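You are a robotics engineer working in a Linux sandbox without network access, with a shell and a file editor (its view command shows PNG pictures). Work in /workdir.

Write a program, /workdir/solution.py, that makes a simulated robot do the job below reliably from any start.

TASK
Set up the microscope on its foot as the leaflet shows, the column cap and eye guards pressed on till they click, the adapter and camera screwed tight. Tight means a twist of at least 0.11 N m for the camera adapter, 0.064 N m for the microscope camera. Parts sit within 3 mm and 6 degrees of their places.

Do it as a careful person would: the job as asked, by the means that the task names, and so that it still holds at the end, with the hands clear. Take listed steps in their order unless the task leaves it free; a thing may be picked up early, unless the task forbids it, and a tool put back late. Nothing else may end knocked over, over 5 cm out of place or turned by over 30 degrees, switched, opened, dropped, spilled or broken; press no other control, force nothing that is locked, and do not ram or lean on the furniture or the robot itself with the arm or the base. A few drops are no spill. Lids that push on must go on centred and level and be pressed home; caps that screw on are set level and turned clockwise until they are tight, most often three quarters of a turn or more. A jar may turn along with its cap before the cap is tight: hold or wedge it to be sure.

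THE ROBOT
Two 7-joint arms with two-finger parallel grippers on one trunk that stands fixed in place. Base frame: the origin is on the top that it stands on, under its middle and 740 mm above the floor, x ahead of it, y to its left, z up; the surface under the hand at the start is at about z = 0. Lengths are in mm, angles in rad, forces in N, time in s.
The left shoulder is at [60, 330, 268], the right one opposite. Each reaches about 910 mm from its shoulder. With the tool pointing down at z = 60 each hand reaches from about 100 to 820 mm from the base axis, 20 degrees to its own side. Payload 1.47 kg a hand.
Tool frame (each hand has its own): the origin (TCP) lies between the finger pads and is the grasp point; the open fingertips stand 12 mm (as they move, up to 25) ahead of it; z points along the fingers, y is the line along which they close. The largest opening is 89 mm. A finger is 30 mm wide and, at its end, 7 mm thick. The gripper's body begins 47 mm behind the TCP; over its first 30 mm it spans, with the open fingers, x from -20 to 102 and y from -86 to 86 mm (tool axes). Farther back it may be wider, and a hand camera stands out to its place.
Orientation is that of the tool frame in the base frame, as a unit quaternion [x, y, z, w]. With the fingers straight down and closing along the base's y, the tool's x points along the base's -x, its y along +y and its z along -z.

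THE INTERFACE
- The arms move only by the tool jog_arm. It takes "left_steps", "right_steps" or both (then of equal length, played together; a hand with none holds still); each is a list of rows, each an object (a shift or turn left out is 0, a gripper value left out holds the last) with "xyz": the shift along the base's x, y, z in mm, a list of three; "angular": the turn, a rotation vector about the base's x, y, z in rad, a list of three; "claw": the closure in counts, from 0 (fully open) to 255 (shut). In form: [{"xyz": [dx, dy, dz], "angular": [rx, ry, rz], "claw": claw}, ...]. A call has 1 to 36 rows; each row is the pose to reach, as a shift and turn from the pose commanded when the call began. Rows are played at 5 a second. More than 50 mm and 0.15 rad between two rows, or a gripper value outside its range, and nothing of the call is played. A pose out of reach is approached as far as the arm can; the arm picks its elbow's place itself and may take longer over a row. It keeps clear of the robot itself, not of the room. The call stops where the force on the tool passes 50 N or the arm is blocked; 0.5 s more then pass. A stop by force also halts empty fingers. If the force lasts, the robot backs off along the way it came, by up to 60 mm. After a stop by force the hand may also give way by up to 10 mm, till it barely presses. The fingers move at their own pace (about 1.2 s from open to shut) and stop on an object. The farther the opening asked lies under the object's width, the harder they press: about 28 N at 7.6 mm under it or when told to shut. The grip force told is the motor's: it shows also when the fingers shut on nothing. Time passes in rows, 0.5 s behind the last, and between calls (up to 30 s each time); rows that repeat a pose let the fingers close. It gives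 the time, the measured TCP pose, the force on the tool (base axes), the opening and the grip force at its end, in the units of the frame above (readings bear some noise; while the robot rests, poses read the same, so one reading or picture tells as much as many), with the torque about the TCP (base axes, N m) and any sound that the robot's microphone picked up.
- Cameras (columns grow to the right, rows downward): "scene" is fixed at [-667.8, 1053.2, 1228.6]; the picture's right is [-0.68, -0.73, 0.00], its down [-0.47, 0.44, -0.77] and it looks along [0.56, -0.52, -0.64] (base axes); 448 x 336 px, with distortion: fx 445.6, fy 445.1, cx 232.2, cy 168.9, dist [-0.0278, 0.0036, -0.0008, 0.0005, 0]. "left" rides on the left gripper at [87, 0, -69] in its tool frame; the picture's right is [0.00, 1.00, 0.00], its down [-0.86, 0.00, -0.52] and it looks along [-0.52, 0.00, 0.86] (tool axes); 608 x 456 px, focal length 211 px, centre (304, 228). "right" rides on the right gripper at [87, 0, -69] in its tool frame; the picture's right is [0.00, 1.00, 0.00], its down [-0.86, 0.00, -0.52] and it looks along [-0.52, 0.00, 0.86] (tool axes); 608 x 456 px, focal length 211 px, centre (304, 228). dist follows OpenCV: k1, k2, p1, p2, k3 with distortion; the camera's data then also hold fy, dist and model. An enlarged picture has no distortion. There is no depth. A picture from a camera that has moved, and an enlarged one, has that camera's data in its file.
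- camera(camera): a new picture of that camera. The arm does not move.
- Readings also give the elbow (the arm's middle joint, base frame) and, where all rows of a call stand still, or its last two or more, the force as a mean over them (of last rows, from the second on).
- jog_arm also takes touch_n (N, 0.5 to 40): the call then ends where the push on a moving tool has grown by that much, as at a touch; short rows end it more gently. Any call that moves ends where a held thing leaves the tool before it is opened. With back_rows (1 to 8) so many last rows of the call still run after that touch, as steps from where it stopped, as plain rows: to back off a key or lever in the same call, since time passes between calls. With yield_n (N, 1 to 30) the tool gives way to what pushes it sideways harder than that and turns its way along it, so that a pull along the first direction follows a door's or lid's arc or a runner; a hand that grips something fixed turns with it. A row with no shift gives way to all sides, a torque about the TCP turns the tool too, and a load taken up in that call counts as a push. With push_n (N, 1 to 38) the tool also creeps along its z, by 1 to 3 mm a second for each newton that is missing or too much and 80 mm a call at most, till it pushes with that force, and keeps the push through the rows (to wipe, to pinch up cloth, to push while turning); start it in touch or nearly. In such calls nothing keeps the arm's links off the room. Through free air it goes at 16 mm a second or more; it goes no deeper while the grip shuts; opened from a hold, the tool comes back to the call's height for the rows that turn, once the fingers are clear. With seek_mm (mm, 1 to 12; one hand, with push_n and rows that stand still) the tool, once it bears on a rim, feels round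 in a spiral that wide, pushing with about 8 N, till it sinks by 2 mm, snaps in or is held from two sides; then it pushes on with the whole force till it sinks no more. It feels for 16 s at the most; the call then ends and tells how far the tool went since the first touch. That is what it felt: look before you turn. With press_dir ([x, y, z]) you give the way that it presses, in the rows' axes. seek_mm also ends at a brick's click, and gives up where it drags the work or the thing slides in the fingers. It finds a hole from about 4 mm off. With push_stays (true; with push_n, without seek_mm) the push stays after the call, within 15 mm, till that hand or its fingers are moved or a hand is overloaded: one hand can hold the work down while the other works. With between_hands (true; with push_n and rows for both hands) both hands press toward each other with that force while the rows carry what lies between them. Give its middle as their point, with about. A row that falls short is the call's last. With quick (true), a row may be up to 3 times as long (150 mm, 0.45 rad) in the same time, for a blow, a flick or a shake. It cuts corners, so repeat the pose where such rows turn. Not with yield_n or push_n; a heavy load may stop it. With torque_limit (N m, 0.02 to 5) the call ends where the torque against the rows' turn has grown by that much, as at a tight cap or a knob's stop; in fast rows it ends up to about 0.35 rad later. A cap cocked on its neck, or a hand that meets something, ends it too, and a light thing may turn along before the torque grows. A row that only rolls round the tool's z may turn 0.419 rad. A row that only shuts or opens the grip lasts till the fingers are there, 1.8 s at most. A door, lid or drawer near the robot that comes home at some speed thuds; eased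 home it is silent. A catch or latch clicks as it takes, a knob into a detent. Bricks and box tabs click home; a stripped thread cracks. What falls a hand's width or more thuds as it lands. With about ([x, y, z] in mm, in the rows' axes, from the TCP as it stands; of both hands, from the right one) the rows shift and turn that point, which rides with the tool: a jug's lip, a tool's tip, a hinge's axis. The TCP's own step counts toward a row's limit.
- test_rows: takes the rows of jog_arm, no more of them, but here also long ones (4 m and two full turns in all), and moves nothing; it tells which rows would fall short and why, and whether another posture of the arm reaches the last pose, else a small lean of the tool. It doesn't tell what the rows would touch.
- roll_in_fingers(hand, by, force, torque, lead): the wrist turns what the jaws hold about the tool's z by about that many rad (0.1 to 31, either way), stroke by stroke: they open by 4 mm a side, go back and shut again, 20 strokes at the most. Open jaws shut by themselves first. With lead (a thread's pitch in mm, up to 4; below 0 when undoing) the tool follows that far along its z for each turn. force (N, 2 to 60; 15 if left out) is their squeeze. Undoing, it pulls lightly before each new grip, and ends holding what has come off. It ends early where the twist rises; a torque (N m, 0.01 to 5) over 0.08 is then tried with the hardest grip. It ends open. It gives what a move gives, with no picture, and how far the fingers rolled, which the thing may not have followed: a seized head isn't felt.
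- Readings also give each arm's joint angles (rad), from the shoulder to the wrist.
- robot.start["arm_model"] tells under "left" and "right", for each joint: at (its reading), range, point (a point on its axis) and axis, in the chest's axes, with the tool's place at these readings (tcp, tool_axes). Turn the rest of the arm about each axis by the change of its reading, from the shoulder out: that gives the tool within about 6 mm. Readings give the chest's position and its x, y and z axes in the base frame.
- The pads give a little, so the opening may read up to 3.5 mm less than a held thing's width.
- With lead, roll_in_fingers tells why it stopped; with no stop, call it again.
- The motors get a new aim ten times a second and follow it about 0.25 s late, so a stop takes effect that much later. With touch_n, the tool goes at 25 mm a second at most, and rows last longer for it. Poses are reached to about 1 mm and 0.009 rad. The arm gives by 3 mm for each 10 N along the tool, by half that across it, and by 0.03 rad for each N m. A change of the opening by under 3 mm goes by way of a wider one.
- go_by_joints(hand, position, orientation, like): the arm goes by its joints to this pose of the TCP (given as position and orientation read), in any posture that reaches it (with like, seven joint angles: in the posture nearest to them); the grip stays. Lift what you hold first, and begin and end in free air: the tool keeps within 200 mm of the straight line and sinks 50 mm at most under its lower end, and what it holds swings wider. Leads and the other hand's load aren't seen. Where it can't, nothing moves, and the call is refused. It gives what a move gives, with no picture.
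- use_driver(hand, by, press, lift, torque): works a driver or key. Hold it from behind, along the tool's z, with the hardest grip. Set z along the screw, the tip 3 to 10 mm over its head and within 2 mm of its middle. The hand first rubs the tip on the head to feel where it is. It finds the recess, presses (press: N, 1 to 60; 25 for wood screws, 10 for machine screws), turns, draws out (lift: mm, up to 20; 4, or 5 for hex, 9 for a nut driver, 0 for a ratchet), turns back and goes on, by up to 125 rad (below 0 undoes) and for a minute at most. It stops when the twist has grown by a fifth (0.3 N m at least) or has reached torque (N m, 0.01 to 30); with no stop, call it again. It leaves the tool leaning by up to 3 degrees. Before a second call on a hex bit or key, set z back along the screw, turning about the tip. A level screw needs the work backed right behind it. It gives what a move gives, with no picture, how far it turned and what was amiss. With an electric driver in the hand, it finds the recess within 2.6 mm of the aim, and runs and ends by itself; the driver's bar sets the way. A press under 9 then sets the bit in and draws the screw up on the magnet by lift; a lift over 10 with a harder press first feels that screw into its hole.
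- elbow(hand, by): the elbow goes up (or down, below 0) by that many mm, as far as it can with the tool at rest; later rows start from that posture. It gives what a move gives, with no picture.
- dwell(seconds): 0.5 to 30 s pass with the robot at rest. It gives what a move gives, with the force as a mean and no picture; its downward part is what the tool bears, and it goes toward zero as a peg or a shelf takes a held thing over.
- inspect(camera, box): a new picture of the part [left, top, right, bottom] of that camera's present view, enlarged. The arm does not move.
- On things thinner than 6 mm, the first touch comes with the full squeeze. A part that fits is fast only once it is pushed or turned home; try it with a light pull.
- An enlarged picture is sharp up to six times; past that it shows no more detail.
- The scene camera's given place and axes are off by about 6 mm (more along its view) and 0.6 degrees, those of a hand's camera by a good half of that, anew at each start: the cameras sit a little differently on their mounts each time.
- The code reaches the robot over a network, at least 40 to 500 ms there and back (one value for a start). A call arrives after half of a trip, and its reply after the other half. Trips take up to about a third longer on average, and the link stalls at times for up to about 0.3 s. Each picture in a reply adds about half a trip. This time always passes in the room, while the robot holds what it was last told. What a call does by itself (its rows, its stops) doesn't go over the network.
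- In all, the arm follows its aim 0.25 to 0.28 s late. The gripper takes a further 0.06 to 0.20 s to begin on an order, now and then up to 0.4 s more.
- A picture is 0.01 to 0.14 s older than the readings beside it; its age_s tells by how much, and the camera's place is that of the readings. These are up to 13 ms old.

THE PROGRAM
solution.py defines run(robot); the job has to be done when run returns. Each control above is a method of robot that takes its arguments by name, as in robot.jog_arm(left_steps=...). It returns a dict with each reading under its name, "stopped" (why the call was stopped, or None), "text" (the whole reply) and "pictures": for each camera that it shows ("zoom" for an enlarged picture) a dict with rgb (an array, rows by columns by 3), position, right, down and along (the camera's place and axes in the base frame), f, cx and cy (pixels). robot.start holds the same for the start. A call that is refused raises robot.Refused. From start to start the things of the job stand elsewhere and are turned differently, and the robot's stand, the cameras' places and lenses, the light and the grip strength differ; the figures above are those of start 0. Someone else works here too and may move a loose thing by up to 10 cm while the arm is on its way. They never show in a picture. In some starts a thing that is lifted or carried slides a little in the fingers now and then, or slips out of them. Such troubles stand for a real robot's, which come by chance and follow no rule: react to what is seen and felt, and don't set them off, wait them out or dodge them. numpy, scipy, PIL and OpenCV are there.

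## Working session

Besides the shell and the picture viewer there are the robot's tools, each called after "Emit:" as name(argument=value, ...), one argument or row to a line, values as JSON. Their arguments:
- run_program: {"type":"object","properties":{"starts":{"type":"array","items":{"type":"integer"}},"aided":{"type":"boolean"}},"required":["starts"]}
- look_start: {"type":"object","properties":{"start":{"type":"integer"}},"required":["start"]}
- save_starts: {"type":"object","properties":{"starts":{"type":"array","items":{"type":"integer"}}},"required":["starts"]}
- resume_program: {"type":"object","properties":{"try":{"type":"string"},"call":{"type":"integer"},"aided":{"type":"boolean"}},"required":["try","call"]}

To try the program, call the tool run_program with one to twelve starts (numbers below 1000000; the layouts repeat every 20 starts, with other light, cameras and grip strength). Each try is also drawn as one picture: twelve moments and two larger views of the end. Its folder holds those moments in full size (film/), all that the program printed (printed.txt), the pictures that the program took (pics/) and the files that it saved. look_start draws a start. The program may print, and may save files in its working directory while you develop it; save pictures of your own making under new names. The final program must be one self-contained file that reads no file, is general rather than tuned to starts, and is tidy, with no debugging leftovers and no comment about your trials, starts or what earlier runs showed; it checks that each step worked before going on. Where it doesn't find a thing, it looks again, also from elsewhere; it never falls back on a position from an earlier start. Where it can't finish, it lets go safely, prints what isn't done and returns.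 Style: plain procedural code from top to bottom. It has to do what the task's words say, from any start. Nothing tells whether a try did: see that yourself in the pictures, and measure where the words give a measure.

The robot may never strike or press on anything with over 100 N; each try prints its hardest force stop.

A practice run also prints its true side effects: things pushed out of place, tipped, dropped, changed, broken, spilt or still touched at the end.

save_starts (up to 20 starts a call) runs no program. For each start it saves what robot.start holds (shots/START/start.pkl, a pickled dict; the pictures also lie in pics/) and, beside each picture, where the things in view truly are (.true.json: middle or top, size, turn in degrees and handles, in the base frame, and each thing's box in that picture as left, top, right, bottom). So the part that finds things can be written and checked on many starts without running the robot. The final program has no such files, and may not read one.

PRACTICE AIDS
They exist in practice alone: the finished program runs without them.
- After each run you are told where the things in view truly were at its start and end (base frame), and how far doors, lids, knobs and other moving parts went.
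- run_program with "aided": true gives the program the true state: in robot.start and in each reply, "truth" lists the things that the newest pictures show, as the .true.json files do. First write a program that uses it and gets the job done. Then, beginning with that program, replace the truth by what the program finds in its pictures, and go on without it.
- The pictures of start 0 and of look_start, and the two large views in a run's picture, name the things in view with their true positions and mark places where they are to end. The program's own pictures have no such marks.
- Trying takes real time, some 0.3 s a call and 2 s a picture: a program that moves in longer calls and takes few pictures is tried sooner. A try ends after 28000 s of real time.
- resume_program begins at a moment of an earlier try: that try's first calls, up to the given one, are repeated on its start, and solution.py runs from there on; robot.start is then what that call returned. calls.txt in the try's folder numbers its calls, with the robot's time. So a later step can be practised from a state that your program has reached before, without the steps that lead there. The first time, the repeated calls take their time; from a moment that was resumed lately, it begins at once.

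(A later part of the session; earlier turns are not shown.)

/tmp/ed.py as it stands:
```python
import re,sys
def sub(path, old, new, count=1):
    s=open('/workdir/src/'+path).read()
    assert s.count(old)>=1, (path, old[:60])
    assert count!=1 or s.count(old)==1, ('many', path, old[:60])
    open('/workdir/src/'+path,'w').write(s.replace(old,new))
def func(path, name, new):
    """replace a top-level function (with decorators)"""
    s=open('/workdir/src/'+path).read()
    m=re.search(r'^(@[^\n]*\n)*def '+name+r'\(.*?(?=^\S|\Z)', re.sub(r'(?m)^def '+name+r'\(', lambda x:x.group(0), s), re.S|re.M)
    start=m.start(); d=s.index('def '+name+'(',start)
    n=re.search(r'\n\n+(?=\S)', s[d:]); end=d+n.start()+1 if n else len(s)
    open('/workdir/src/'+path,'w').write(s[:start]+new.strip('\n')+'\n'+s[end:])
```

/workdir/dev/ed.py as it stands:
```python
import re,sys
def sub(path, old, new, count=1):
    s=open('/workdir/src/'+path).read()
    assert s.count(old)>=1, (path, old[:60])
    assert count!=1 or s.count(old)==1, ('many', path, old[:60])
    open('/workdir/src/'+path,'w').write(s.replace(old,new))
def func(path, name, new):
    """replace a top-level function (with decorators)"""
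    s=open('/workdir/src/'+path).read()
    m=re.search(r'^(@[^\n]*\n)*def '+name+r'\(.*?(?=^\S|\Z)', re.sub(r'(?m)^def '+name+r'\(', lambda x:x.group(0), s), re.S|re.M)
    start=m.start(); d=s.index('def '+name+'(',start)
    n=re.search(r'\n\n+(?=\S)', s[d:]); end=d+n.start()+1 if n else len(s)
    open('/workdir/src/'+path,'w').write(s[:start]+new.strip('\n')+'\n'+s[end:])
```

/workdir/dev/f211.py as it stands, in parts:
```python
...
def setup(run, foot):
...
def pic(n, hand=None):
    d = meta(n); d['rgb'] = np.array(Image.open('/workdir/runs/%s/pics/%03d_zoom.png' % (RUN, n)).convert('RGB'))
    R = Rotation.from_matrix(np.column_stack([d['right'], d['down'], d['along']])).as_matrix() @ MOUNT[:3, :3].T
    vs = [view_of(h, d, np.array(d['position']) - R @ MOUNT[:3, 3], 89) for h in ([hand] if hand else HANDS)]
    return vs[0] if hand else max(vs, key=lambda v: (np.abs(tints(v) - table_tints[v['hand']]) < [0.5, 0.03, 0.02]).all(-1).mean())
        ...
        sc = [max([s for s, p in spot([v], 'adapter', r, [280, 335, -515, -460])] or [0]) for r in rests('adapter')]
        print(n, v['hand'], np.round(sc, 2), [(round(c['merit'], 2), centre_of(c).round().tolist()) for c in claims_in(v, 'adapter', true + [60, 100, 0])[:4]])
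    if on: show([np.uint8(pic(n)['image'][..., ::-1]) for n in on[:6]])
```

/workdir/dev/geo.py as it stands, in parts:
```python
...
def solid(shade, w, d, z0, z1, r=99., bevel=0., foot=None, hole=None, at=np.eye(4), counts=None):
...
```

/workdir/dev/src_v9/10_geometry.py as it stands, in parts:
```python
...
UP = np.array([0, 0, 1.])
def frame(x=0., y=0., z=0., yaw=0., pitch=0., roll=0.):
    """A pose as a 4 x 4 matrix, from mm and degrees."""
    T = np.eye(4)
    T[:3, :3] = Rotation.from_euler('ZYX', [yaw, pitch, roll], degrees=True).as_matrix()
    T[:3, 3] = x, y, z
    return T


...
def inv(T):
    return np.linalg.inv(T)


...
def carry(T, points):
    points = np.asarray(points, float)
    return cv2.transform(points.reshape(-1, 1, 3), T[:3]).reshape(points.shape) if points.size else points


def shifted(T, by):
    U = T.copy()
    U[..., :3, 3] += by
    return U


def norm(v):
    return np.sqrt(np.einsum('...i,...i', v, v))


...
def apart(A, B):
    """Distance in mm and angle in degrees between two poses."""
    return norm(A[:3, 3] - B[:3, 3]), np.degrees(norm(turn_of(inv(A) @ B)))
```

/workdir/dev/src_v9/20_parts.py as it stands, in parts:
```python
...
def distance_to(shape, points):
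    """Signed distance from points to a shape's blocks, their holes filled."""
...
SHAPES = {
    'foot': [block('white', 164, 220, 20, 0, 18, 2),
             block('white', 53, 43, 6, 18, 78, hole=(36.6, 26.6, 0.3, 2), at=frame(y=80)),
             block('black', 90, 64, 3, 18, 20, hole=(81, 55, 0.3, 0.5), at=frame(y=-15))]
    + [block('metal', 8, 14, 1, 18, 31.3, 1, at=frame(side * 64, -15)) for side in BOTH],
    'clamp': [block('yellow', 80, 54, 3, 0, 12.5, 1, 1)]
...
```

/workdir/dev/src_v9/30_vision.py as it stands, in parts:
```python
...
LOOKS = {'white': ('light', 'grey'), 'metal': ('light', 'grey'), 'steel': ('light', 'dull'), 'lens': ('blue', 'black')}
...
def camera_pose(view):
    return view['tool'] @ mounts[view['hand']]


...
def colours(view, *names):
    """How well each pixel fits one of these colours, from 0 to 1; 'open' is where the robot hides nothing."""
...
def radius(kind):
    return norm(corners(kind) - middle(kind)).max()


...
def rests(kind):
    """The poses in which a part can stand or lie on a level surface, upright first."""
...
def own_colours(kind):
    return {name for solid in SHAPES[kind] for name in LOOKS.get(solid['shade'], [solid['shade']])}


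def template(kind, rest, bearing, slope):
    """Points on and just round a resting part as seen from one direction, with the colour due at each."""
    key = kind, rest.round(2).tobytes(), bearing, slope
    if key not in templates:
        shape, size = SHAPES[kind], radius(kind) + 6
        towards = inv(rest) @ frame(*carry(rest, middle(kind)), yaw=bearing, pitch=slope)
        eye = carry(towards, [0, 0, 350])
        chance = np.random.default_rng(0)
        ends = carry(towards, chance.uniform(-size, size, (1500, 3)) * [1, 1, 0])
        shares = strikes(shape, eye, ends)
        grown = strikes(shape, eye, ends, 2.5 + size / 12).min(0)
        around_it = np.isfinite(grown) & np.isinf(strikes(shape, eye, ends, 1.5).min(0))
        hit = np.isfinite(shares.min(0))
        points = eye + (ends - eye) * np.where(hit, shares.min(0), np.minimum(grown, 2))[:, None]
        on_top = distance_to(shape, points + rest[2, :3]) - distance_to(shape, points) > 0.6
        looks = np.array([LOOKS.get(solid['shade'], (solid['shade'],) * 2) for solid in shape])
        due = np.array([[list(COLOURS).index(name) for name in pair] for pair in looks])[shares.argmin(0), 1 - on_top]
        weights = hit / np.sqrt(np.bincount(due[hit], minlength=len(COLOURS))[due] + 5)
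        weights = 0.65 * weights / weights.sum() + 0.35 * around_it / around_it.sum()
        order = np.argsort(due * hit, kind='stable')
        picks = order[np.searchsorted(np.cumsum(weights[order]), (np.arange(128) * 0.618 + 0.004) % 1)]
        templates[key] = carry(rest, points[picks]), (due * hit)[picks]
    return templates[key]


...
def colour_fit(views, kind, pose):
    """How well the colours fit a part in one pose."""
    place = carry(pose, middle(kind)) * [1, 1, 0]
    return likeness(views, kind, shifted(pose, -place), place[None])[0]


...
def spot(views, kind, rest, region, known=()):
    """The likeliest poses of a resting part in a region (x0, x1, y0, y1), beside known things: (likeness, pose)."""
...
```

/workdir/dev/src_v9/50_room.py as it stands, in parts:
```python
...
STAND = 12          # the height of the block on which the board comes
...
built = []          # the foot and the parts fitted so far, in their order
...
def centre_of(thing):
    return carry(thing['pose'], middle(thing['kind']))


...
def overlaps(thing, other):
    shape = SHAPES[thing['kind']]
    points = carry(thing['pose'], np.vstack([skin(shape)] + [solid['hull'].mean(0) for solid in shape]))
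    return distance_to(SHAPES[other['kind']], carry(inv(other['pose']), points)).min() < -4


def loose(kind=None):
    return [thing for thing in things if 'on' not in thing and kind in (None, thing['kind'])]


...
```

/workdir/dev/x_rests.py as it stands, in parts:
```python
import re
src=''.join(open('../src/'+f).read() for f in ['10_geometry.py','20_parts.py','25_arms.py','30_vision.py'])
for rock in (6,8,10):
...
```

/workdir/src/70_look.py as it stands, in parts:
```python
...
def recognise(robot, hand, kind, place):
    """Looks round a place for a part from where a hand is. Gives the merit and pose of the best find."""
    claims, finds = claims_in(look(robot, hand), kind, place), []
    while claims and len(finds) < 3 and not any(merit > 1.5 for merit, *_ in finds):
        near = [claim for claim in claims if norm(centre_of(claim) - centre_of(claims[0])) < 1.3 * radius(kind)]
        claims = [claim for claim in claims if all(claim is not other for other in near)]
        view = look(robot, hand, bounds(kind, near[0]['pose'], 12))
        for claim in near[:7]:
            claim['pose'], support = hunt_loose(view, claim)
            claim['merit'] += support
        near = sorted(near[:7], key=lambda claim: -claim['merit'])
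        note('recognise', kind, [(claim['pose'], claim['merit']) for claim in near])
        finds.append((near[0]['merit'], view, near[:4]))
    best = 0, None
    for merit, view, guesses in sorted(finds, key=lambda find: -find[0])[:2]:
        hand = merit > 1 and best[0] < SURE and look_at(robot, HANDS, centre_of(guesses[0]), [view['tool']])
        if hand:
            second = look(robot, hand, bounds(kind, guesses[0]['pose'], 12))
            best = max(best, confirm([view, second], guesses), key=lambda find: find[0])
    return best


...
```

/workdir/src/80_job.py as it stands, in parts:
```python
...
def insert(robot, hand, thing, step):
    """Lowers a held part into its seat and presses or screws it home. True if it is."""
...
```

```bash
cd /workdir/dev && python - <<'E'
from ed import sub, func
sub('30_vision.py', """        looks = np.array([LOOKS.get(""", """        gleams = np.array([solid['shade'] != 'metal' or abs(rest[2, 2]) > 0.99 for solid in shape])
        on_top &= gleams[shares.argmin(0)]      # metal is light only on a level end
        looks = np.array([LOOKS.get(""")
func('70_look.py', 'claims_in', '''
def islands(view, kind):
    """The places where something of a part's size lies by itself, with bare table all round it."""
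    covered = cv2.morphologyEx(np.uint8(colours(view, 'table') < 0.5), cv2.MORPH_CLOSE, np.ones((3, 3)))
    _, _, stats, pixels = cv2.connectedComponentsWithStats(covered)
    camera = camera_pose(view)
    sights = np.insert((pixels[1:] - view['centre']) / view['f'], 2, 1, 1) @ camera[:3, :3].T
    depths = (camera[2, 3] - 15) / np.maximum(-sights[:, 2], 1e-3)
    sizes = np.sqrt(stats[1:, cv2.CC_STAT_AREA] / np.pi) * depths / view['f'] / radius(kind)
    return (camera[:3, 3] + sights * depths[:, None])[(sizes > 0.4) & (sizes < 1.6), :2]


def claims_in(view, kind, place):
    """Where the colours round a place suggest a part, in any rest, on the table or on the foot; the likeliest first.

    What lies by itself goes before the corner of something larger, even if its colours fit less well.
    """
    square, claims = np.array([-1, 1, -1, 1]), []
    known = [thing for thing in loose() if colour_fit([view], thing['kind'], thing['pose']) > 0.55]
    known += built if kind != 'foot' else []
    levels = {'foot': [0], 'board': [0, STAND, 18, 31]}.get(kind, [0, 18.5])
    areas = [(np.repeat(place[:2], 2) + 190 * square, level, False) for level in levels
             if level < 15 or norm(place[:2] - centre_of(built[0])[:2]) < 250]
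    areas += [(np.repeat(island, 2) + 0.8 * radius(kind) * square, 0, True) for island in islands(view, kind)
              if 'grey' in own_colours(kind) and kind != 'foot' and norm(island - place[:2]) < 270]
    for (region, level, alone), rest in itertools.product(areas, rests(kind)[:1 if kind == 'foot' else None]):
        for score, pose in spot([view], kind, shifted(rest, level * UP), region, known)[:1 if alone else 4]:
            thing = {'kind': kind, 'pose': pose, 'merit': score, 'rank': score + 0.33 * alone}
            beneath = np.append(centre_of(thing)[:2], level - 2)
            borne = level < 15 or any(distance_to(SHAPES[part['kind']], carry(inv(part['pose']), beneath)) < 3
                                      for part in built)
            if score > 0.5 and borne and not any(overlaps(thing, other) for other in known):
                claims = [claim for claim in claims if not alone or sum(apart(pose, claim['pose'])) > 8] + [thing]
    return sorted(claims, key=lambda claim: -claim['rank'])
''')
sub('70_look.py', "len(finds) < 3 and", "len(finds) < 4 and")
E
cat > f211b.py <<'E'
from f211 import *
import time
def groups(cl, kind):
    out = []
    while cl and len(out) < 4:
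        out.append(cl[0]); cl = [c for c in cl if norm(centre_of(c) - centre_of(cl[0])) >= 1.3 * radius(kind)]
    return [(round(float(c['merit']), 2), round(float(c['rank']), 2), centre_of(c).round().tolist()) for c in out]
setup('040_start211', frame(262, -258, 0, 95))
for n in (512, 531, 545, 561, 613, 625):
    v = pic(n); t = time.time()
    print(n, groups(claims_in(v, 'adapter', np.array([400, -380, 0.])), 'adapter')[:3], round(time.time() - t, 1))
setup('034_start184', frame(367, -138, 0, -93))
for n in (468, 487, 504, 522, 541):
    print(n, groups(claims_in(pic(n), 'adapter', np.array([370, -130, 0.])), 'adapter')[:3])
E
python f211b.py; cd ../runs; for r in 034_start* 039_start* 040_start*; do echo $r $(stat -c %y $r/pics/000_left.png | cut -c12-19) $(stat -c %y $r/printed.txt | cut -c12-19); done
```

```text
512 [(0.84, 0.84, [573.0, -421.0, 16.0]), (0.83, 0.83, [580.0, -312.0, 19.0]), (0.82, 0.82, [357.0, -204.0, 38.0])] 1.3
531 [(0.84, 0.84, [317.0, -493.0, 19.0]), (0.81, 0.81, [356.0, -331.0, 36.0]), (0.81, 0.81, [564.0, -319.0, 19.0])] 0.7
545 [(0.86, 0.86, [570.0, -349.0, 16.0]), (0.85, 0.85, [303.0, -485.0, 19.0]), (0.85, 0.85, [366.0, -316.0, 38.0])] 0.6
561 [(0.82, 0.82, [342.0, -221.0, 38.0]), (0.81, 0.81, [311.0, -492.0, 19.0]), (0.8, 0.8, [352.0, -333.0, 36.0])] 0.7
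613 [(0.84, 0.84, [299.0, -491.0, 16.0]), (0.8, 0.8, [550.0, -570.0, 16.0]), (0.79, 0.79, [560.0, -319.0, 19.0])] 0.7
625 [(0.88, 0.88, [312.0, -489.0, 19.0]), (0.54, 0.87, [452.0, -364.0, 17.0]), (0.8, 0.8, [330.0, -213.0, 38.0])] 0.6
468 [(0.54, 0.87, [514.0, -135.0, 16.0]), (0.82, 0.82, [470.0, -67.0, 38.0]), (0.79, 0.79, [438.0, -289.0, 16.0])]
487 [(0.8, 0.8, [467.0, -76.0, 38.0]), (0.79, 0.79, [294.0, -73.0, 38.0]), (0.78, 0.78, [293.0, -117.0, 34.0])]
504 [(0.82, 0.82, [288.0, -53.0, 36.0]), (0.81, 0.81, [275.0, -170.0, 34.0]), (0.74, 0.74, [509.0, -270.0, 16.0])]
522 [(0.8, 0.8, [459.0, -66.0, 38.0]), (0.79, 0.79, [298.0, -53.0, 36.0]), (0.77, 0.77, [476.0, -208.0, 34.0])]
541 [(0.81, 0.81, [448.0, -63.0, 34.0]), (0.79, 0.79, [274.0, -107.0, 38.0]), (0.78, 0.78, [275.0, -49.0, 38.0])]
034_start183 00:00:00 13:46:40
034_start184 00:00:00 13:51:31
034_start187 00:00:00 13:43:58
034_start189 00:00:00 13:45:32
034_start190 00:00:00 13:43:55
034_start191 00:00:00 13:46:31
034_start192 00:00:00 13:44:02
034_start195 00:00:00 13:51:55
039_start200 00:00:00 16:12:42
039_start201 00:00:00 16:14:27
039_start202 00:00:00 16:14:14
039_start203 00:00:00 16:16:11
039_start204 00:00:00 16:13:53
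039_start209 00:00:00 16:14:25
040_start205 00:00:00 16:43:22
040_start206 00:00:00 16:49:25
040_start207 00:00:00 16:45:19
040_start208 00:00:00 16:52:52
040_start210 00:00:00 16:42:47
040_start211 00:00:00 16:59:13
040_start212 00:00:00 16:46:46
```

```bash
cd /workdir && cp dev/src_v9/70_look.py src/70_look.py && cd dev && python - <<'E'
from ed import sub
sub('70_look.py', "len(finds) < 3 and", "len(finds) < 4 and")
E
sed -i "s/round(float(c\['rank'\]), 2), //; s/\[:3\]//" f211b.py; python f211b.py | cut -c1-190; cd ..; dev/final.sh && python dev/lint.py | grep -v shadow; diff solution.py dev/final_v9.py; cp solution.py dev/final_v10.py; rm -rf dev/src_v10; cp -r src dev/src_v10; md5sum solution.py; for b in 020 021 022 023 024 025 026 027 028 029 030; do echo $b $(ls -d runs/${b}_* 2>/dev/null | wc -l) $(cat runs/${b}_*/log.txt 2>/dev/null | grep END | awk '{printf "%d/%d ", $5/60, $9}'); done; stat -c %y runs/033_start180/film.png runs/034_start195/film.png
```

```text
512 [(0.84, [573.0, -421.0, 16.0]), (0.83, [580.0, -312.0, 19.0]), (0.82, [357.0, -204.0, 38.0]), (0.81, [566.0, -461.0, 16.0])] 1.8
531 [(0.84, [317.0, -493.0, 19.0]), (0.81, [356.0, -331.0, 36.0]), (0.81, [564.0, -319.0, 19.0]), (0.78, [318.0, -216.0, 34.0])] 1.0
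545 [(0.86, [570.0, -349.0, 16.0]), (0.85, [303.0, -485.0, 19.0]), (0.85, [366.0, -316.0, 38.0]), (0.78, [206.0, -333.0, 34.0])] 0.8
561 [(0.82, [342.0, -221.0, 38.0]), (0.81, [311.0, -492.0, 19.0]), (0.8, [352.0, -333.0, 36.0]), (0.8, [561.0, -321.0, 19.0])] 0.9
613 [(0.84, [299.0, -491.0, 16.0]), (0.8, [550.0, -570.0, 16.0]), (0.79, [560.0, -319.0, 19.0]), (0.71, [557.0, -449.0, 17.0])] 0.9
625 [(0.88, [312.0, -489.0, 19.0]), (0.8, [330.0, -213.0, 38.0]), (0.8, [351.0, -325.0, 34.0]), (0.75, [232.0, -239.0, 36.0])] 0.7
468 [(0.82, [470.0, -67.0, 38.0]), (0.79, [438.0, -289.0, 16.0]), (0.78, [300.0, -62.0, 38.0]), (0.74, [304.0, -109.0, 36.0])]
487 [(0.8, [467.0, -76.0, 38.0]), (0.79, [294.0, -73.0, 38.0]), (0.78, [293.0, -117.0, 34.0]), (0.73, [219.0, -191.0, 16.0])]
504 [(0.82, [288.0, -53.0, 36.0]), (0.81, [275.0, -170.0, 34.0]), (0.74, [509.0, -270.0, 16.0]), (0.74, [284.0, -92.0, 36.0])]
522 [(0.8, [459.0, -66.0, 38.0]), (0.79, [298.0, -53.0, 36.0]), (0.77, [476.0, -208.0, 34.0]), (0.76, [502.0, -309.0, 16.0])]
541 [(0.81, [448.0, -63.0, 34.0]), (0.79, [274.0, -107.0, 38.0]), (0.78, [275.0, -49.0, 38.0]), (0.77, [400.0, -179.0, 34.0])]
2038 solution.py
unused globals ['run']
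569,570d568
<         gleams = np.array([solid['shade'] != 'metal' or abs(rest[2, 2]) > 0.99 for solid in shape])
<         on_top &= gleams[shares.argmin(0)]      # metal is light only on a level end
1539c1537
<     while claims and len(finds) < 4 and not any(merit > 1.5 for merit, *_ in finds):
---
>     while claims and len(finds) < 3 and not any(merit > 1.5 for merit, *_ in finds):
f653f1e551cf4413b8b2c444e7c9a01f  solution.py
020 1 31/177
021 12 59/221 58/213 59/222 26/215 32/220 50/215 62/219 41/212 50/212 63/216 59/218 53/220
022 1 11/180
023 4 17/280 61/278 45/278 13/282
024 4 29/280 18/278 36/278 34/278
025 12 30/281 38/279 34/279 29/278 32/279 31/281 35/279 31/279 28/282 38/282 32/282 41/279
026 12 41/279 33/282 33/282 28/276 27/282 30/277 28/282 27/278 39/281 28/277 26/282 43/280
027 1 6/101
028 6 31/279 31/277 61/282 49/281 35/276 39/278
029 1 0/103
030 12 42/280 95/286 50/280 40/284 70/278 40/280 84/280 41/286 39/285 46/280 45/278 39/285
1970-01-01 00:00:00.000000000 +0000
1970-01-01 00:00:00.000000000 +0000
```

Emit:
run_program(
  starts=[213,214,215,216,217,218,219,224,229,231],
)

```text
start 213: the program ran to its end; ended at 1228 s after 560 calls; force stops 0; side effects: none; picture: runs/041_start213/film.png
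truly, at the start (base frame, mm): microscope foot middle [359.0, 103.0, 39.0], turned -87.0 degrees; board clamp middle [304.0, 443.0, 8.0], turned 100.0 degrees; practice board middle [222.0, 355.0, 14.0], turned -90.0 degrees; spot lamp middle [247.0, 264.0, 34.0], turned -100.0 degrees; spot lamp middle [465.0, 458.0, 34.0], turned -13.0 degrees; microscope column middle [65.0, 211.0, 97.0], turned 56.0 degrees; spacer sleeve middle [113.0, 491.0, 18.0], turned 172.0 degrees; focus bracket middle [379.0, 273.0, 32.0], turned -90.0 degrees; zoom body middle [287.0, -326.0, 48.0], turned -102.0 degrees; prism head middle [362.0, -125.0, 35.0], turned 150.0 degrees; microscope eyepiece middle [264.0, -238.0, 25.0], turned -65.0 degrees; microscope eyepiece middle [173.0, -103.0, 25.0], turned -108.0 degrees; column cap middle [565.0, 246.0, 7.0], turned 154.0 degrees; eye guard middle [180.0, 85.0, 7.0], turned 177.0 degrees; camera adapter middle [439.0, -251.0, 18.0], turned -56.0 degrees; microscope camera middle [251.0, -60.0, 20.0], turned 6.0 degrees
truly, at the end (base frame, mm): microscope foot middle [359.0, 103.0, 39.0], turned -87.0 degrees; board clamp middle [345.0, 103.0, 26.0], turned -87.0 degrees; practice board middle [345.0, 103.0, 32.0], turned -87.0 degrees; spot lamp middle [347.0, 46.0, 52.0], turned 93.0 degrees; spot lamp middle [341.0, 159.0, 52.0], turned -87.0 degrees; microscope column middle [439.0, 107.0, 115.0], turned 93.0 degrees; spacer sleeve middle [439.0, 107.0, 96.0], turned 93.0 degrees; focus bracket middle [385.0, 104.0, 145.0], turned -87.0 degrees; zoom body middle [344.0, 103.0, 151.0], turned -88.0 degrees; prism head middle [338.0, 102.0, 219.0], turned -87.0 degrees; microscope eyepiece middle [300.0, 69.0, 248.0],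 turned -32.0 degrees; microscope eyepiece middle [297.0, 131.0, 248.0], turned -62.0 degrees; column cap middle [438.0, 107.0, 211.0], turned 158.0 degrees; eye guard middle [281.0, 130.0, 269.0], turned 45.0 degrees; eye guard middle [284.0, 68.0, 269.0], turned -157.0 degrees; camera adapter middle [364.0, 103.0, 251.0], turned -13.0 degrees
The microscope is set up.

start 214: the program ran to its end; ended at 1362 s after 581 calls; force stops 0; side effects: none; picture: runs/041_start214/film.png
truly, at the start (base frame, mm): microscope foot middle [375.0, -137.0, 39.0], turned -92.0 degrees; board clamp middle [591.0, 103.0, 8.0], turned -16.0 degrees; practice board middle [272.0, 105.0, 14.0], turned -90.0 degrees; spot lamp middle [347.0, 121.0, 34.0], turned -114.0 degrees; spot lamp middle [406.0, 193.0, 34.0], turned 32.0 degrees; microscope column middle [585.0, -179.0, 97.0], turned 33.0 degrees; spacer sleeve middle [198.0, 256.0, 18.0], turned -72.0 degrees; focus bracket middle [582.0, -46.0, 32.0], turned -169.0 degrees; zoom body middle [341.0, -431.0, 48.0], turned 180.0 degrees; prism head middle [462.0, -325.0, 35.0], turned -86.0 degrees; microscope eyepiece middle [367.0, -308.0, 25.0], turned 143.0 degrees; microscope eyepiece middle [172.0, -478.0, 25.0], turned 75.0 degrees; column cap middle [474.0, 100.0, 7.0], turned -50.0 degrees; eye guard middle [225.0, -273.0, 7.0], turned 72.0 degrees; eye guard middle [459.0, -484.0, 7.0], turned -9.0 degrees; camera adapter middle [197.0, -192.0, 18.0], turned 131.0 degrees
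truly, at the end (base frame, mm): microscope foot middle [374.0, -137.0, 39.0], turned -92.0 degrees; board clamp middle [359.0, -137.0, 26.0], turned -92.0 degrees; practice board middle [359.0, -136.0, 32.0], turned -91.0 degrees; spot lamp middle [361.0, -80.0, 52.0], turned -92.0 degrees; spot lamp middle [357.0, -194.0, 52.0], turned 89.0 degrees; microscope column middle [453.0, -140.0, 115.0], turned -92.0 degrees; spacer sleeve middle [454.0, -140.0, 96.0], turned 89.0 degrees; focus bracket middle [399.0, -139.0, 145.0], turned -92.0 degrees; zoom body middle [358.0, -138.0, 151.0], turned -95.0 degrees; prism head middle [351.0, -138.0, 219.0], turned -95.0 degrees; microscope eyepiece middle [309.0, -166.0, 248.0], turned 131.0 degrees; microscope eyepiece middle [315.0, -104.0, 248.0], turned 112.0 degrees; column cap middle [453.0, -140.0, 211.0], turned -60.0 degrees; eye guard middle [299.0, -103.0, 269.0], turned 100.0 degrees; eye guard middle [294.0, -165.0, 269.0], turned -104.0 degrees; camera adapter middle [378.0, -140.0, 251.0], turned 36.0 degrees
The microscope is set up.

start 215: the program ran to its end; ended at 1067 s after 509 calls; force stops 0; side effects: none; picture: runs/041_start215/film.png
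truly, at the start (base frame, mm): microscope foot middle [370.0, -250.0, 39.0], turned -90.0 degrees; board clamp middle [313.0, 152.0, 8.0], turned 53.0 degrees; practice board middle [272.0, 5.0, 14.0], turned -90.0 degrees; spot lamp middle [632.0, -132.0, 34.0], turned 159.0 degrees; spot lamp middle [545.0, -173.0, 34.0], turned -28.0 degrees; microscope column middle [638.0, 10.0, 97.0], turned -161.0 degrees; spacer sleeve middle [464.0, 161.0, 18.0], turned 139.0 degrees; focus bracket middle [377.0, -103.0, 32.0], turned -85.0 degrees; zoom body middle [181.0, -359.0, 48.0], turned -37.0 degrees; prism head middle [368.0, -447.0, 35.0], turned -123.0 degrees; microscope eyepiece middle [229.0, -670.0, 25.0], turned 63.0 degrees; microscope eyepiece middle [329.0, -616.0, 25.0], turned 71.0 degrees; column cap middle [415.0, 51.0, 7.0], turned 94.0 degrees; eye guard middle [459.0, -623.0, 7.0], turned -175.0 degrees; eye guard middle [120.0, -518.0, 7.0], turned -144.0 degrees; camera adapter middle [235.0, -505.0, 18.0], turned -153.0 degrees
truly, at the end (base frame, mm): microscope foot middle [370.0, -250.0, 39.0], turned -90.0 degrees; board clamp middle [355.0, -250.0, 26.0], turned 90.0 degrees; practice board middle [355.0, -250.0, 32.0], turned -90.0 degrees; spot lamp middle [355.0, -307.0, 52.0], turned 90.0 degrees; spot lamp middle [355.0, -193.0, 52.0], turned -90.0 degrees; microscope column middle [450.0, -250.0, 115.0], turned 90.0 degrees; spacer sleeve middle [450.0, -250.0, 96.0], turned -90.0 degrees; focus bracket middle [395.0, -250.0, 145.0], turned -90.0 degrees; zoom body middle [354.0, -250.0, 151.0], turned 87.0 degrees; prism head middle [347.0, -250.0, 219.0], turned -93.0 degrees; microscope eyepiece middle [309.0, -217.0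, 248.0], turned 96.0 degrees; microscope eyepiece middle [306.0, -279.0, 248.0], turned 112.0 degrees; column cap middle [449.0, -250.0, 211.0], turned 17.0 degrees; eye guard middle [291.0, -278.0, 269.0], turned -88.0 degrees; eye guard middle [294.0, -216.0, 269.0], turned -30.0 degrees; camera adapter middle [374.0, -251.0, 251.0], turned -148.0 degrees
The microscope is set up.

start 216: the program ran to its end; ended at 1201 s after 562 calls; force stops 0; side effects: none; picture: runs/041_start216/film.png
truly, at the start (base frame, mm): microscope foot middle [290.0, -292.0, 39.0], turned 97.0 degrees; practice board middle [172.0, -45.0, 14.0], turned -90.0 degrees; spot lamp middle [282.0, 110.0, 34.0], turned -51.0 degrees; spot lamp middle [364.0, 72.0, 34.0], turned 174.0 degrees; microscope column middle [446.0, -55.0, 97.0], turned 52.0 degrees; spacer sleeve middle [495.0, -237.0, 18.0], turned -80.0 degrees; focus bracket middle [317.0, -86.0, 32.0], turned -134.0 degrees; zoom body middle [150.0, -553.0, 48.0], turned 1.0 degrees; prism head middle [358.0, -452.0, 35.0], turned -178.0 degrees; microscope eyepiece middle [364.0, -694.0, 25.0], turned -156.0 degrees; microscope eyepiece middle [-50.0, -481.0, 25.0], turned -64.0 degrees; column cap middle [518.0, -136.0, 7.0], turned -178.0 degrees; eye guard middle [152.0, -443.0, 7.0], turned 54.0 degrees; eye guard middle [95.0, -462.0, 7.0], turned 1.0 degrees; camera adapter middle [288.0, -731.0, 18.0], turned 5.0 degrees; microscope camera middle [214.0, -729.0, 20.0], turned 133.0 degrees
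truly, at the end (base frame, mm): microscope foot middle [290.0, -292.0, 39.0], turned 97.0 degrees; board clamp middle [306.0, -290.0, 26.0], turned 97.0 degrees; practice board middle [306.0, -290.0, 32.0], turned 97.0 degrees; spot lamp middle [299.0, -234.0, 52.0], turned -83.0 degrees; spot lamp middle [312.0, -347.0, 52.0], turned 97.0 degrees; microscope column middle [212.0, -302.0, 115.0], turned 97.0 degrees; spacer sleeve middle [211.0, -302.0, 96.0], turned -83.0 degrees; focus bracket middle [265.0, -296.0, 145.0], turned 97.0 degrees; zoom body middle [307.0, -291.0, 151.0], turned 99.0 degrees; prism head middle [313.0, -290.0, 219.0], turned 101.0 degrees; microscope eyepiece middle [346.0, -253.0, 248.0], turned -100.0 degrees; microscope eyepiece middle [358.0, -313.0, 248.0], turned 20.0 degrees; column cap middle [213.0, -302.0, 211.0], turned -133.0 degrees; eye guard middle [362.0, -250.0, 269.0], turned 154.0 degrees; eye guard middle [373.0, -310.0, 269.0], turned -171.0 degrees; camera adapter middle [287.0, -295.0, 251.0], turned 82.0 degrees
The microscope is set up.

start 217: the program ran to its end; ended at 1074 s after 557 calls; force stops 0; side effects: none; picture: runs/041_start217/film.png
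truly, at the start (base frame, mm): microscope foot middle [367.0, 87.0, 39.0], turned -89.0 degrees; board clamp middle [591.0, 62.0, 8.0], turned 175.0 degrees; practice board middle [272.0, 305.0, 14.0], turned -90.0 degrees; spot lamp middle [481.0, 298.0, 34.0], turned 175.0 degrees; spot lamp middle [364.0, 364.0, 34.0], turned 156.0 degrees; microscope column middle [514.0, 477.0, 97.0], turned -23.0 degrees; spacer sleeve middle [371.0, 279.0, 18.0], turned 7.0 degrees; focus bracket middle [609.0, 234.0, 32.0], turned 159.0 degrees; zoom body middle [175.0, -81.0, 48.0], turned -44.0 degrees; prism head middle [466.0, -165.0, 35.0], turned 85.0 degrees; microscope eyepiece middle [314.0, -229.0, 25.0], turned 101.0 degrees; column cap middle [122.0, 217.0, 7.0], turned -49.0 degrees; eye guard middle [363.0, -111.0, 7.0], turned 88.0 degrees; camera adapter middle [298.0, -381.0, 18.0], turned -108.0 degrees; microscope camera middle [482.0, -322.0, 20.0], turned 143.0 degrees; leaflet middle [651.0, -220.0, 133.0], turned -91.0 degrees
truly, at the end (base frame, mm): microscope foot middle [368.0, 87.0, 39.0], turned -89.0 degrees; board clamp middle [353.0, 87.0, 26.0], turned 90.0 degrees; practice board middle [353.0, 87.0, 32.0], turned -90.0 degrees; spot lamp middle [352.0, 144.0, 52.0], turned -89.0 degrees; spot lamp middle [353.0, 30.0, 52.0], turned 90.0 degrees; microscope column middle [447.0, 88.0, 115.0], turned -90.0 degrees; spacer sleeve middle [447.0, 88.0, 96.0], turned -90.0 degrees; focus bracket middle [393.0, 88.0, 145.0], turned -90.0 degrees; zoom body middle [352.0, 88.0, 151.0], turned 91.0 degrees; prism head middle [346.0, 88.0, 219.0], turned -87.0 degrees; microscope eyepiece middle [308.0, 55.0, 248.0], turned 155.0 degrees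; column cap middle [446.0, 89.0, 211.0], turned -137.0 degrees; eye guard middle [292.0, 55.0, 269.0], turned 24.0 degrees; camera adapter middle [372.0, 89.0, 251.0], turned 156.0 degrees; microscope camera middle [372.0, 89.0, 283.0], turned -179.0 degrees; silicone pad middle [288.0, 615.0, 14.0], turned -90.0 degrees
The microscope is set up.

start 218: the program ran to its end; ended at 1119 s after 536 calls; force stops 0; side effects: none; picture: runs/041_start218/film.png
truly, at the start (base frame, mm): microscope foot middle [375.0, 9.0, 39.0], turned -91.0 degrees; board clamp middle [530.0, 146.0, 8.0], turned 12.0 degrees; practice board middle [272.0, 205.0, 14.0], turned -90.0 degrees; spot lamp middle [455.0, 394.0, 34.0], turned 119.0 degrees; spot lamp middle [463.0, 248.0, 34.0], turned 32.0 degrees; microscope column middle [371.0, 302.0, 97.0], turned 176.0 degrees; spacer sleeve middle [202.0, 288.0, 18.0], turned -16.0 degrees; focus bracket middle [593.0, 2.0, 32.0], turned -18.0 degrees; zoom body middle [155.0, -153.0, 48.0], turned 162.0 degrees; prism head middle [422.0, -163.0, 35.0], turned -73.0 degrees; microscope eyepiece middle [352.0, -277.0, 25.0], turned 160.0 degrees; microscope eyepiece middle [448.0, -499.0, 25.0], turned 54.0 degrees; column cap middle [470.0, 330.0, 7.0], turned -107.0 degrees; eye guard middle [215.0, -479.0, 7.0], turned -147.0 degrees; eye guard middle [386.0, -360.0, 7.0], turned 11.0 degrees; camera adapter middle [174.0, -272.0, 18.0], turned -80.0 degrees
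truly, at the end (base frame, mm): microscope foot middle [375.0, 9.0, 39.0], turned -91.0 degrees; board clamp middle [360.0, 9.0, 26.0], turned -91.0 degrees; practice board middle [360.0, 10.0, 32.0], turned -91.0 degrees; spot lamp middle [360.0, -48.0, 52.0], turned 89.0 degrees; spot lamp middle [361.0, 65.0, 52.0], turned -91.0 degrees; microscope column middle [455.0, 8.0, 115.0], turned 89.0 degrees; spacer sleeve middle [455.0, 8.0, 96.0], turned -91.0 degrees; focus bracket middle [400.0, 9.0, 145.0], turned -91.0 degrees; zoom body middle [360.0, 10.0, 151.0], turned 88.0 degrees; prism head middle [353.0, 10.0, 219.0], turned -90.0 degrees; microscope eyepiece middle [314.0, -21.0, 248.0], turned 108.0 degrees; microscope eyepiece middle [314.0, 41.0, 248.0], turned -80.0 degrees; column cap middle [454.0, 8.0, 211.0], turned -153.0 degrees; eye guard middle [298.0, 42.0, 269.0], turned -17.0 degrees; eye guard middle [298.0, -21.0, 269.0], turned -110.0 degrees; camera adapter middle [380.0, 10.0, 251.0], turned 179.0 degrees
The microscope is set up.

start 219: the program ran to its end; ended at 1084 s after 464 calls; force stops 0; side effects: none; picture: runs/041_start219/film.png
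truly, at the start (base frame, mm): microscope foot middle [425.0, 6.0, 39.0], turned -170.0 degrees; board clamp middle [484.0, 363.0, 8.0], turned -178.0 degrees; practice board middle [272.0, 305.0, 14.0], turned -90.0 degrees; spot lamp middle [437.0, 255.0, 34.0], turned -177.0 degrees; spot lamp middle [364.0, 212.0, 34.0], turned -157.0 degrees; microscope column middle [182.0, 197.0, 97.0], turned 160.0 degrees; spacer sleeve middle [567.0, 131.0, 18.0], turned -79.0 degrees; focus bracket middle [208.0, 438.0, 32.0], turned -93.0 degrees; zoom body middle [99.0, -189.0, 48.0], turned -74.0 degrees; prism head middle [453.0, -194.0, 35.0], turned -2.0 degrees; microscope eyepiece middle [357.0, -233.0, 25.0], turned 88.0 degrees; microscope eyepiece middle [280.0, 20.0, 25.0], turned 120.0 degrees; column cap middle [374.0, 360.0, 7.0], turned 20.0 degrees; eye guard middle [261.0, -193.0, 7.0], turned -46.0 degrees; eye guard middle [250.0, -53.0, 7.0], turned -99.0 degrees; camera adapter middle [272.0, -256.0, 18.0], turned 171.0 degrees
truly, at the end (base frame, mm): microscope foot middle [425.0, 6.0, 39.0], turned -170.0 degrees; board clamp middle [422.0, 20.0, 26.0], turned 10.0 degrees; practice board middle [423.0, 20.0, 32.0], turned -169.0 degrees; spot lamp middle [478.0, 31.0, 52.0], turned -170.0 degrees; spot lamp middle [366.0, 10.0, 52.0], turned 11.0 degrees; microscope column middle [439.0, -72.0, 115.0], turned 10.0 degrees; spacer sleeve middle [440.0, -73.0, 96.0], turned 10.0 degrees; focus bracket middle [430.0, -19.0, 145.0], turned -170.0 degrees; zoom body middle [423.0, 21.0, 151.0], turned 11.0 degrees; prism head middle [422.0, 27.0, 219.0], turned -168.0 degrees; microscope eyepiece middle [444.0, 72.0, 248.0], turned 50.0 degrees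; microscope eyepiece middle [384.0, 60.0, 248.0], turned 30.0 degrees; column cap middle [439.0, -71.0, 211.0], turned -76.0 degrees; eye guard middle [380.0, 75.0, 269.0], turned 147.0 degrees; eye guard middle [441.0, 88.0, 269.0], turned -130.0 degrees; camera adapter middle [427.0, 1.0, 251.0], turned 94.0 degrees
The microscope is set up.

start 224: the program ran to its end; ended at 1261 s after 526 calls; force stops 0; side effects: none; picture: runs/041_start224/film.png
truly, at the start (base frame, mm): microscope foot middle [367.0, -138.0, 39.0], turned -93.0 degrees; board clamp middle [355.0, 217.0, 8.0], turned -86.0 degrees; practice board middle [272.0, 105.0, 14.0], turned -90.0 degrees; spot lamp middle [134.0, 187.0, 34.0], turned 82.0 degrees; spot lamp middle [462.0, 198.0, 34.0], turned -85.0 degrees; microscope column middle [424.0, 9.0, 97.0], turned 30.0 degrees; spacer sleeve middle [589.0, 115.0, 18.0], turned 0.0 degrees; focus bracket middle [573.0, -28.0, 32.0], turned -172.0 degrees; zoom body middle [154.0, -148.0, 48.0], turned 100.0 degrees; prism head middle [370.0, -397.0, 35.0], turned -109.0 degrees; microscope eyepiece middle [142.0, -452.0, 25.0], turned -25.0 degrees; microscope eyepiece middle [433.0, -492.0, 25.0], turned -2.0 degrees; column cap middle [541.0, 266.0, 7.0], turned 64.0 degrees; eye guard middle [470.0, -280.0, 7.0], turned -135.0 degrees; eye guard middle [214.0, -361.0, 7.0], turned 158.0 degrees; camera adapter middle [174.0, -267.0, 18.0], turned -116.0 degrees
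truly, at the end (base frame, mm): microscope foot middle [367.0, -138.0, 39.0], turned -93.0 degrees; board clamp middle [353.0, -137.0, 26.0], turned -93.0 degrees; practice board middle [353.0, -136.0, 32.0], turned -93.0 degrees; spot lamp middle [349.0, -194.0, 52.0], turned 87.0 degrees; spot lamp middle [355.0, -80.0, 52.0], turned -93.0 degrees; microscope column middle [447.0, -142.0, 115.0], turned -93.0 degrees; spacer sleeve middle [447.0, -142.0, 96.0], turned -93.0 degrees; focus bracket middle [393.0, -140.0, 145.0], turned -93.0 degrees; zoom body middle [351.0, -138.0, 151.0], turned -96.0 degrees; prism head middle [345.0, -137.0, 219.0], turned -96.0 degrees; microscope eyepiece middle [309.0, -103.0, 248.0], turned 26.0 degrees; microscope eyepiece middle [302.0, -164.0, 248.0], turned 33.0 degrees; column cap middle [446.0, -142.0, 211.0], turned -1.0 degrees; eye guard middle [287.0, -163.0, 269.0], turned -78.0 degrees; eye guard middle [293.0, -101.0, 269.0], turned 109.0 degrees; camera adapter middle [371.0, -140.0, 251.0], turned -91.0 degrees
The microscope is set up.

start 229: the program ran to its end; ended at 1315 s after 591 calls; force stops 0; side effects: none; picture: runs/041_start229/film.png
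truly, at the start (base frame, mm): microscope foot middle [392.0, 20.0, 39.0], turned -89.0 degrees; board clamp middle [182.0, 330.0, 8.0], turned 104.0 degrees; practice board middle [272.0, 305.0, 14.0], turned -90.0 degrees; spot lamp middle [415.0, 160.0, 34.0], turned 102.0 degrees; spot lamp middle [177.0, 121.0, 34.0], turned 56.0 degrees; microscope column middle [569.0, 28.0, 97.0], turned -166.0 degrees; spacer sleeve middle [555.0, 205.0, 18.0], turned 28.0 degrees; focus bracket middle [403.0, 251.0, 32.0], turned -91.0 degrees; zoom body middle [168.0, -204.0, 48.0], turned -12.0 degrees; prism head middle [312.0, -168.0, 35.0], turned 114.0 degrees; microscope eyepiece middle [448.0, -321.0, 25.0], turned 91.0 degrees; microscope eyepiece middle [315.0, -342.0, 25.0], turned 1.0 degrees; column cap middle [520.0, 359.0, 7.0], turned -47.0 degrees; eye guard middle [133.0, -25.0, 7.0], turned -176.0 degrees; eye guard middle [179.0, -283.0, 7.0], turned -88.0 degrees; camera adapter middle [433.0, -151.0, 18.0], turned -7.0 degrees
truly, at the end (base frame, mm): microscope foot middle [393.0, 20.0, 39.0], turned -89.0 degrees; board clamp middle [378.0, 20.0, 26.0], turned -89.0 degrees; practice board middle [377.0, 20.0, 32.0], turned -89.0 degrees; spot lamp middle [376.0, 76.0, 52.0], turned -89.0 degrees; spot lamp middle [379.0, -37.0, 52.0], turned 91.0 degrees; microscope column middle [472.0, 21.0, 115.0], turned 91.0 degrees; spacer sleeve middle [472.0, 21.0, 96.0], turned -89.0 degrees; focus bracket middle [418.0, 20.0, 145.0], turned -89.0 degrees; zoom body middle [376.0, 19.0, 151.0], turned 88.0 degrees; prism head middle [369.0, 19.0, 219.0], turned -92.0 degrees; microscope eyepiece middle [329.0, -11.0, 248.0], turned -58.0 degrees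; microscope eyepiece middle [331.0, 51.0, 248.0], turned -141.0 degrees; column cap middle [471.0, 21.0, 211.0], turned -152.0 degrees; eye guard middle [313.0, -10.0, 269.0], turned 160.0 degrees; eye guard middle [316.0, 52.0, 269.0], turned -93.0 degrees; camera adapter middle [396.0, 17.0, 251.0], turned 127.0 degrees
The microscope is set up.

start 231: the program ran to its end; ended at 1128 s after 530 calls; force stops 0; side effects: none; picture: runs/041_start231/film.png
truly, at the start (base frame, mm): microscope foot middle [263.0, -260.0, 39.0], turned 94.0 degrees; board clamp middle [138.0, -110.0, 8.0], turned 12.0 degrees; practice board middle [272.0, 5.0, 14.0], turned -90.0 degrees; spot lamp middle [428.0, 111.0, 34.0], turned -149.0 degrees; spot lamp middle [535.0, 10.0, 34.0], turned 167.0 degrees; microscope column middle [293.0, 121.0, 97.0], turned -81.0 degrees; spacer sleeve middle [479.0, -251.0, 18.0], turned 0.0 degrees; focus bracket middle [647.0, -108.0, 32.0], turned -169.0 degrees; zoom body middle [223.0, -418.0, 48.0], turned -20.0 degrees; prism head middle [364.0, -423.0, 35.0], turned -178.0 degrees; microscope eyepiece middle [223.0, -659.0, 25.0], turned 115.0 degrees; microscope eyepiece middle [443.0, -682.0, 25.0], turned 139.0 degrees; column cap middle [356.0, -86.0, 7.0], turned 79.0 degrees; eye guard middle [449.0, -522.0, 7.0], turned 118.0 degrees; eye guard middle [383.0, -683.0, 7.0], turned 93.0 degrees; camera adapter middle [406.0, -595.0, 18.0], turned 65.0 degrees
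truly, at the end (base frame, mm): microscope foot middle [264.0, -260.0, 39.0], turned 94.0 degrees; board clamp middle [279.0, -259.0, 26.0], turned -86.0 degrees; practice board middle [279.0, -259.0, 32.0], turned 94.0 degrees; spot lamp middle [274.0, -202.0, 52.0], turned -86.0 degrees; spot lamp middle [283.0, -315.0, 52.0], turned 95.0 degrees; microscope column middle [184.0, -265.0, 115.0], turned -86.0 degrees; spacer sleeve middle [184.0, -265.0, 96.0], turned -86.0 degrees; focus bracket middle [238.0, -261.0, 145.0], turned 94.0 degrees; zoom body middle [280.0, -257.0, 151.0], turned 91.0 degrees; prism head middle [286.0, -257.0, 219.0], turned 92.0 degrees; microscope eyepiece middle [327.0, -287.0, 248.0], turned 168.0 degrees; microscope eyepiece middle [325.0, -225.0, 248.0], turned -159.0 degrees; column cap middle [185.0, -265.0, 211.0], turned -113.0 degrees; eye guard middle [343.0, -286.0, 269.0], turned -106.0 degrees; eye guard middle [341.0, -224.0, 269.0], turned 177.0 degrees; camera adapter middle [260.0, -258.0, 251.0], turned 123.0 degrees
The microscope is set up.
```

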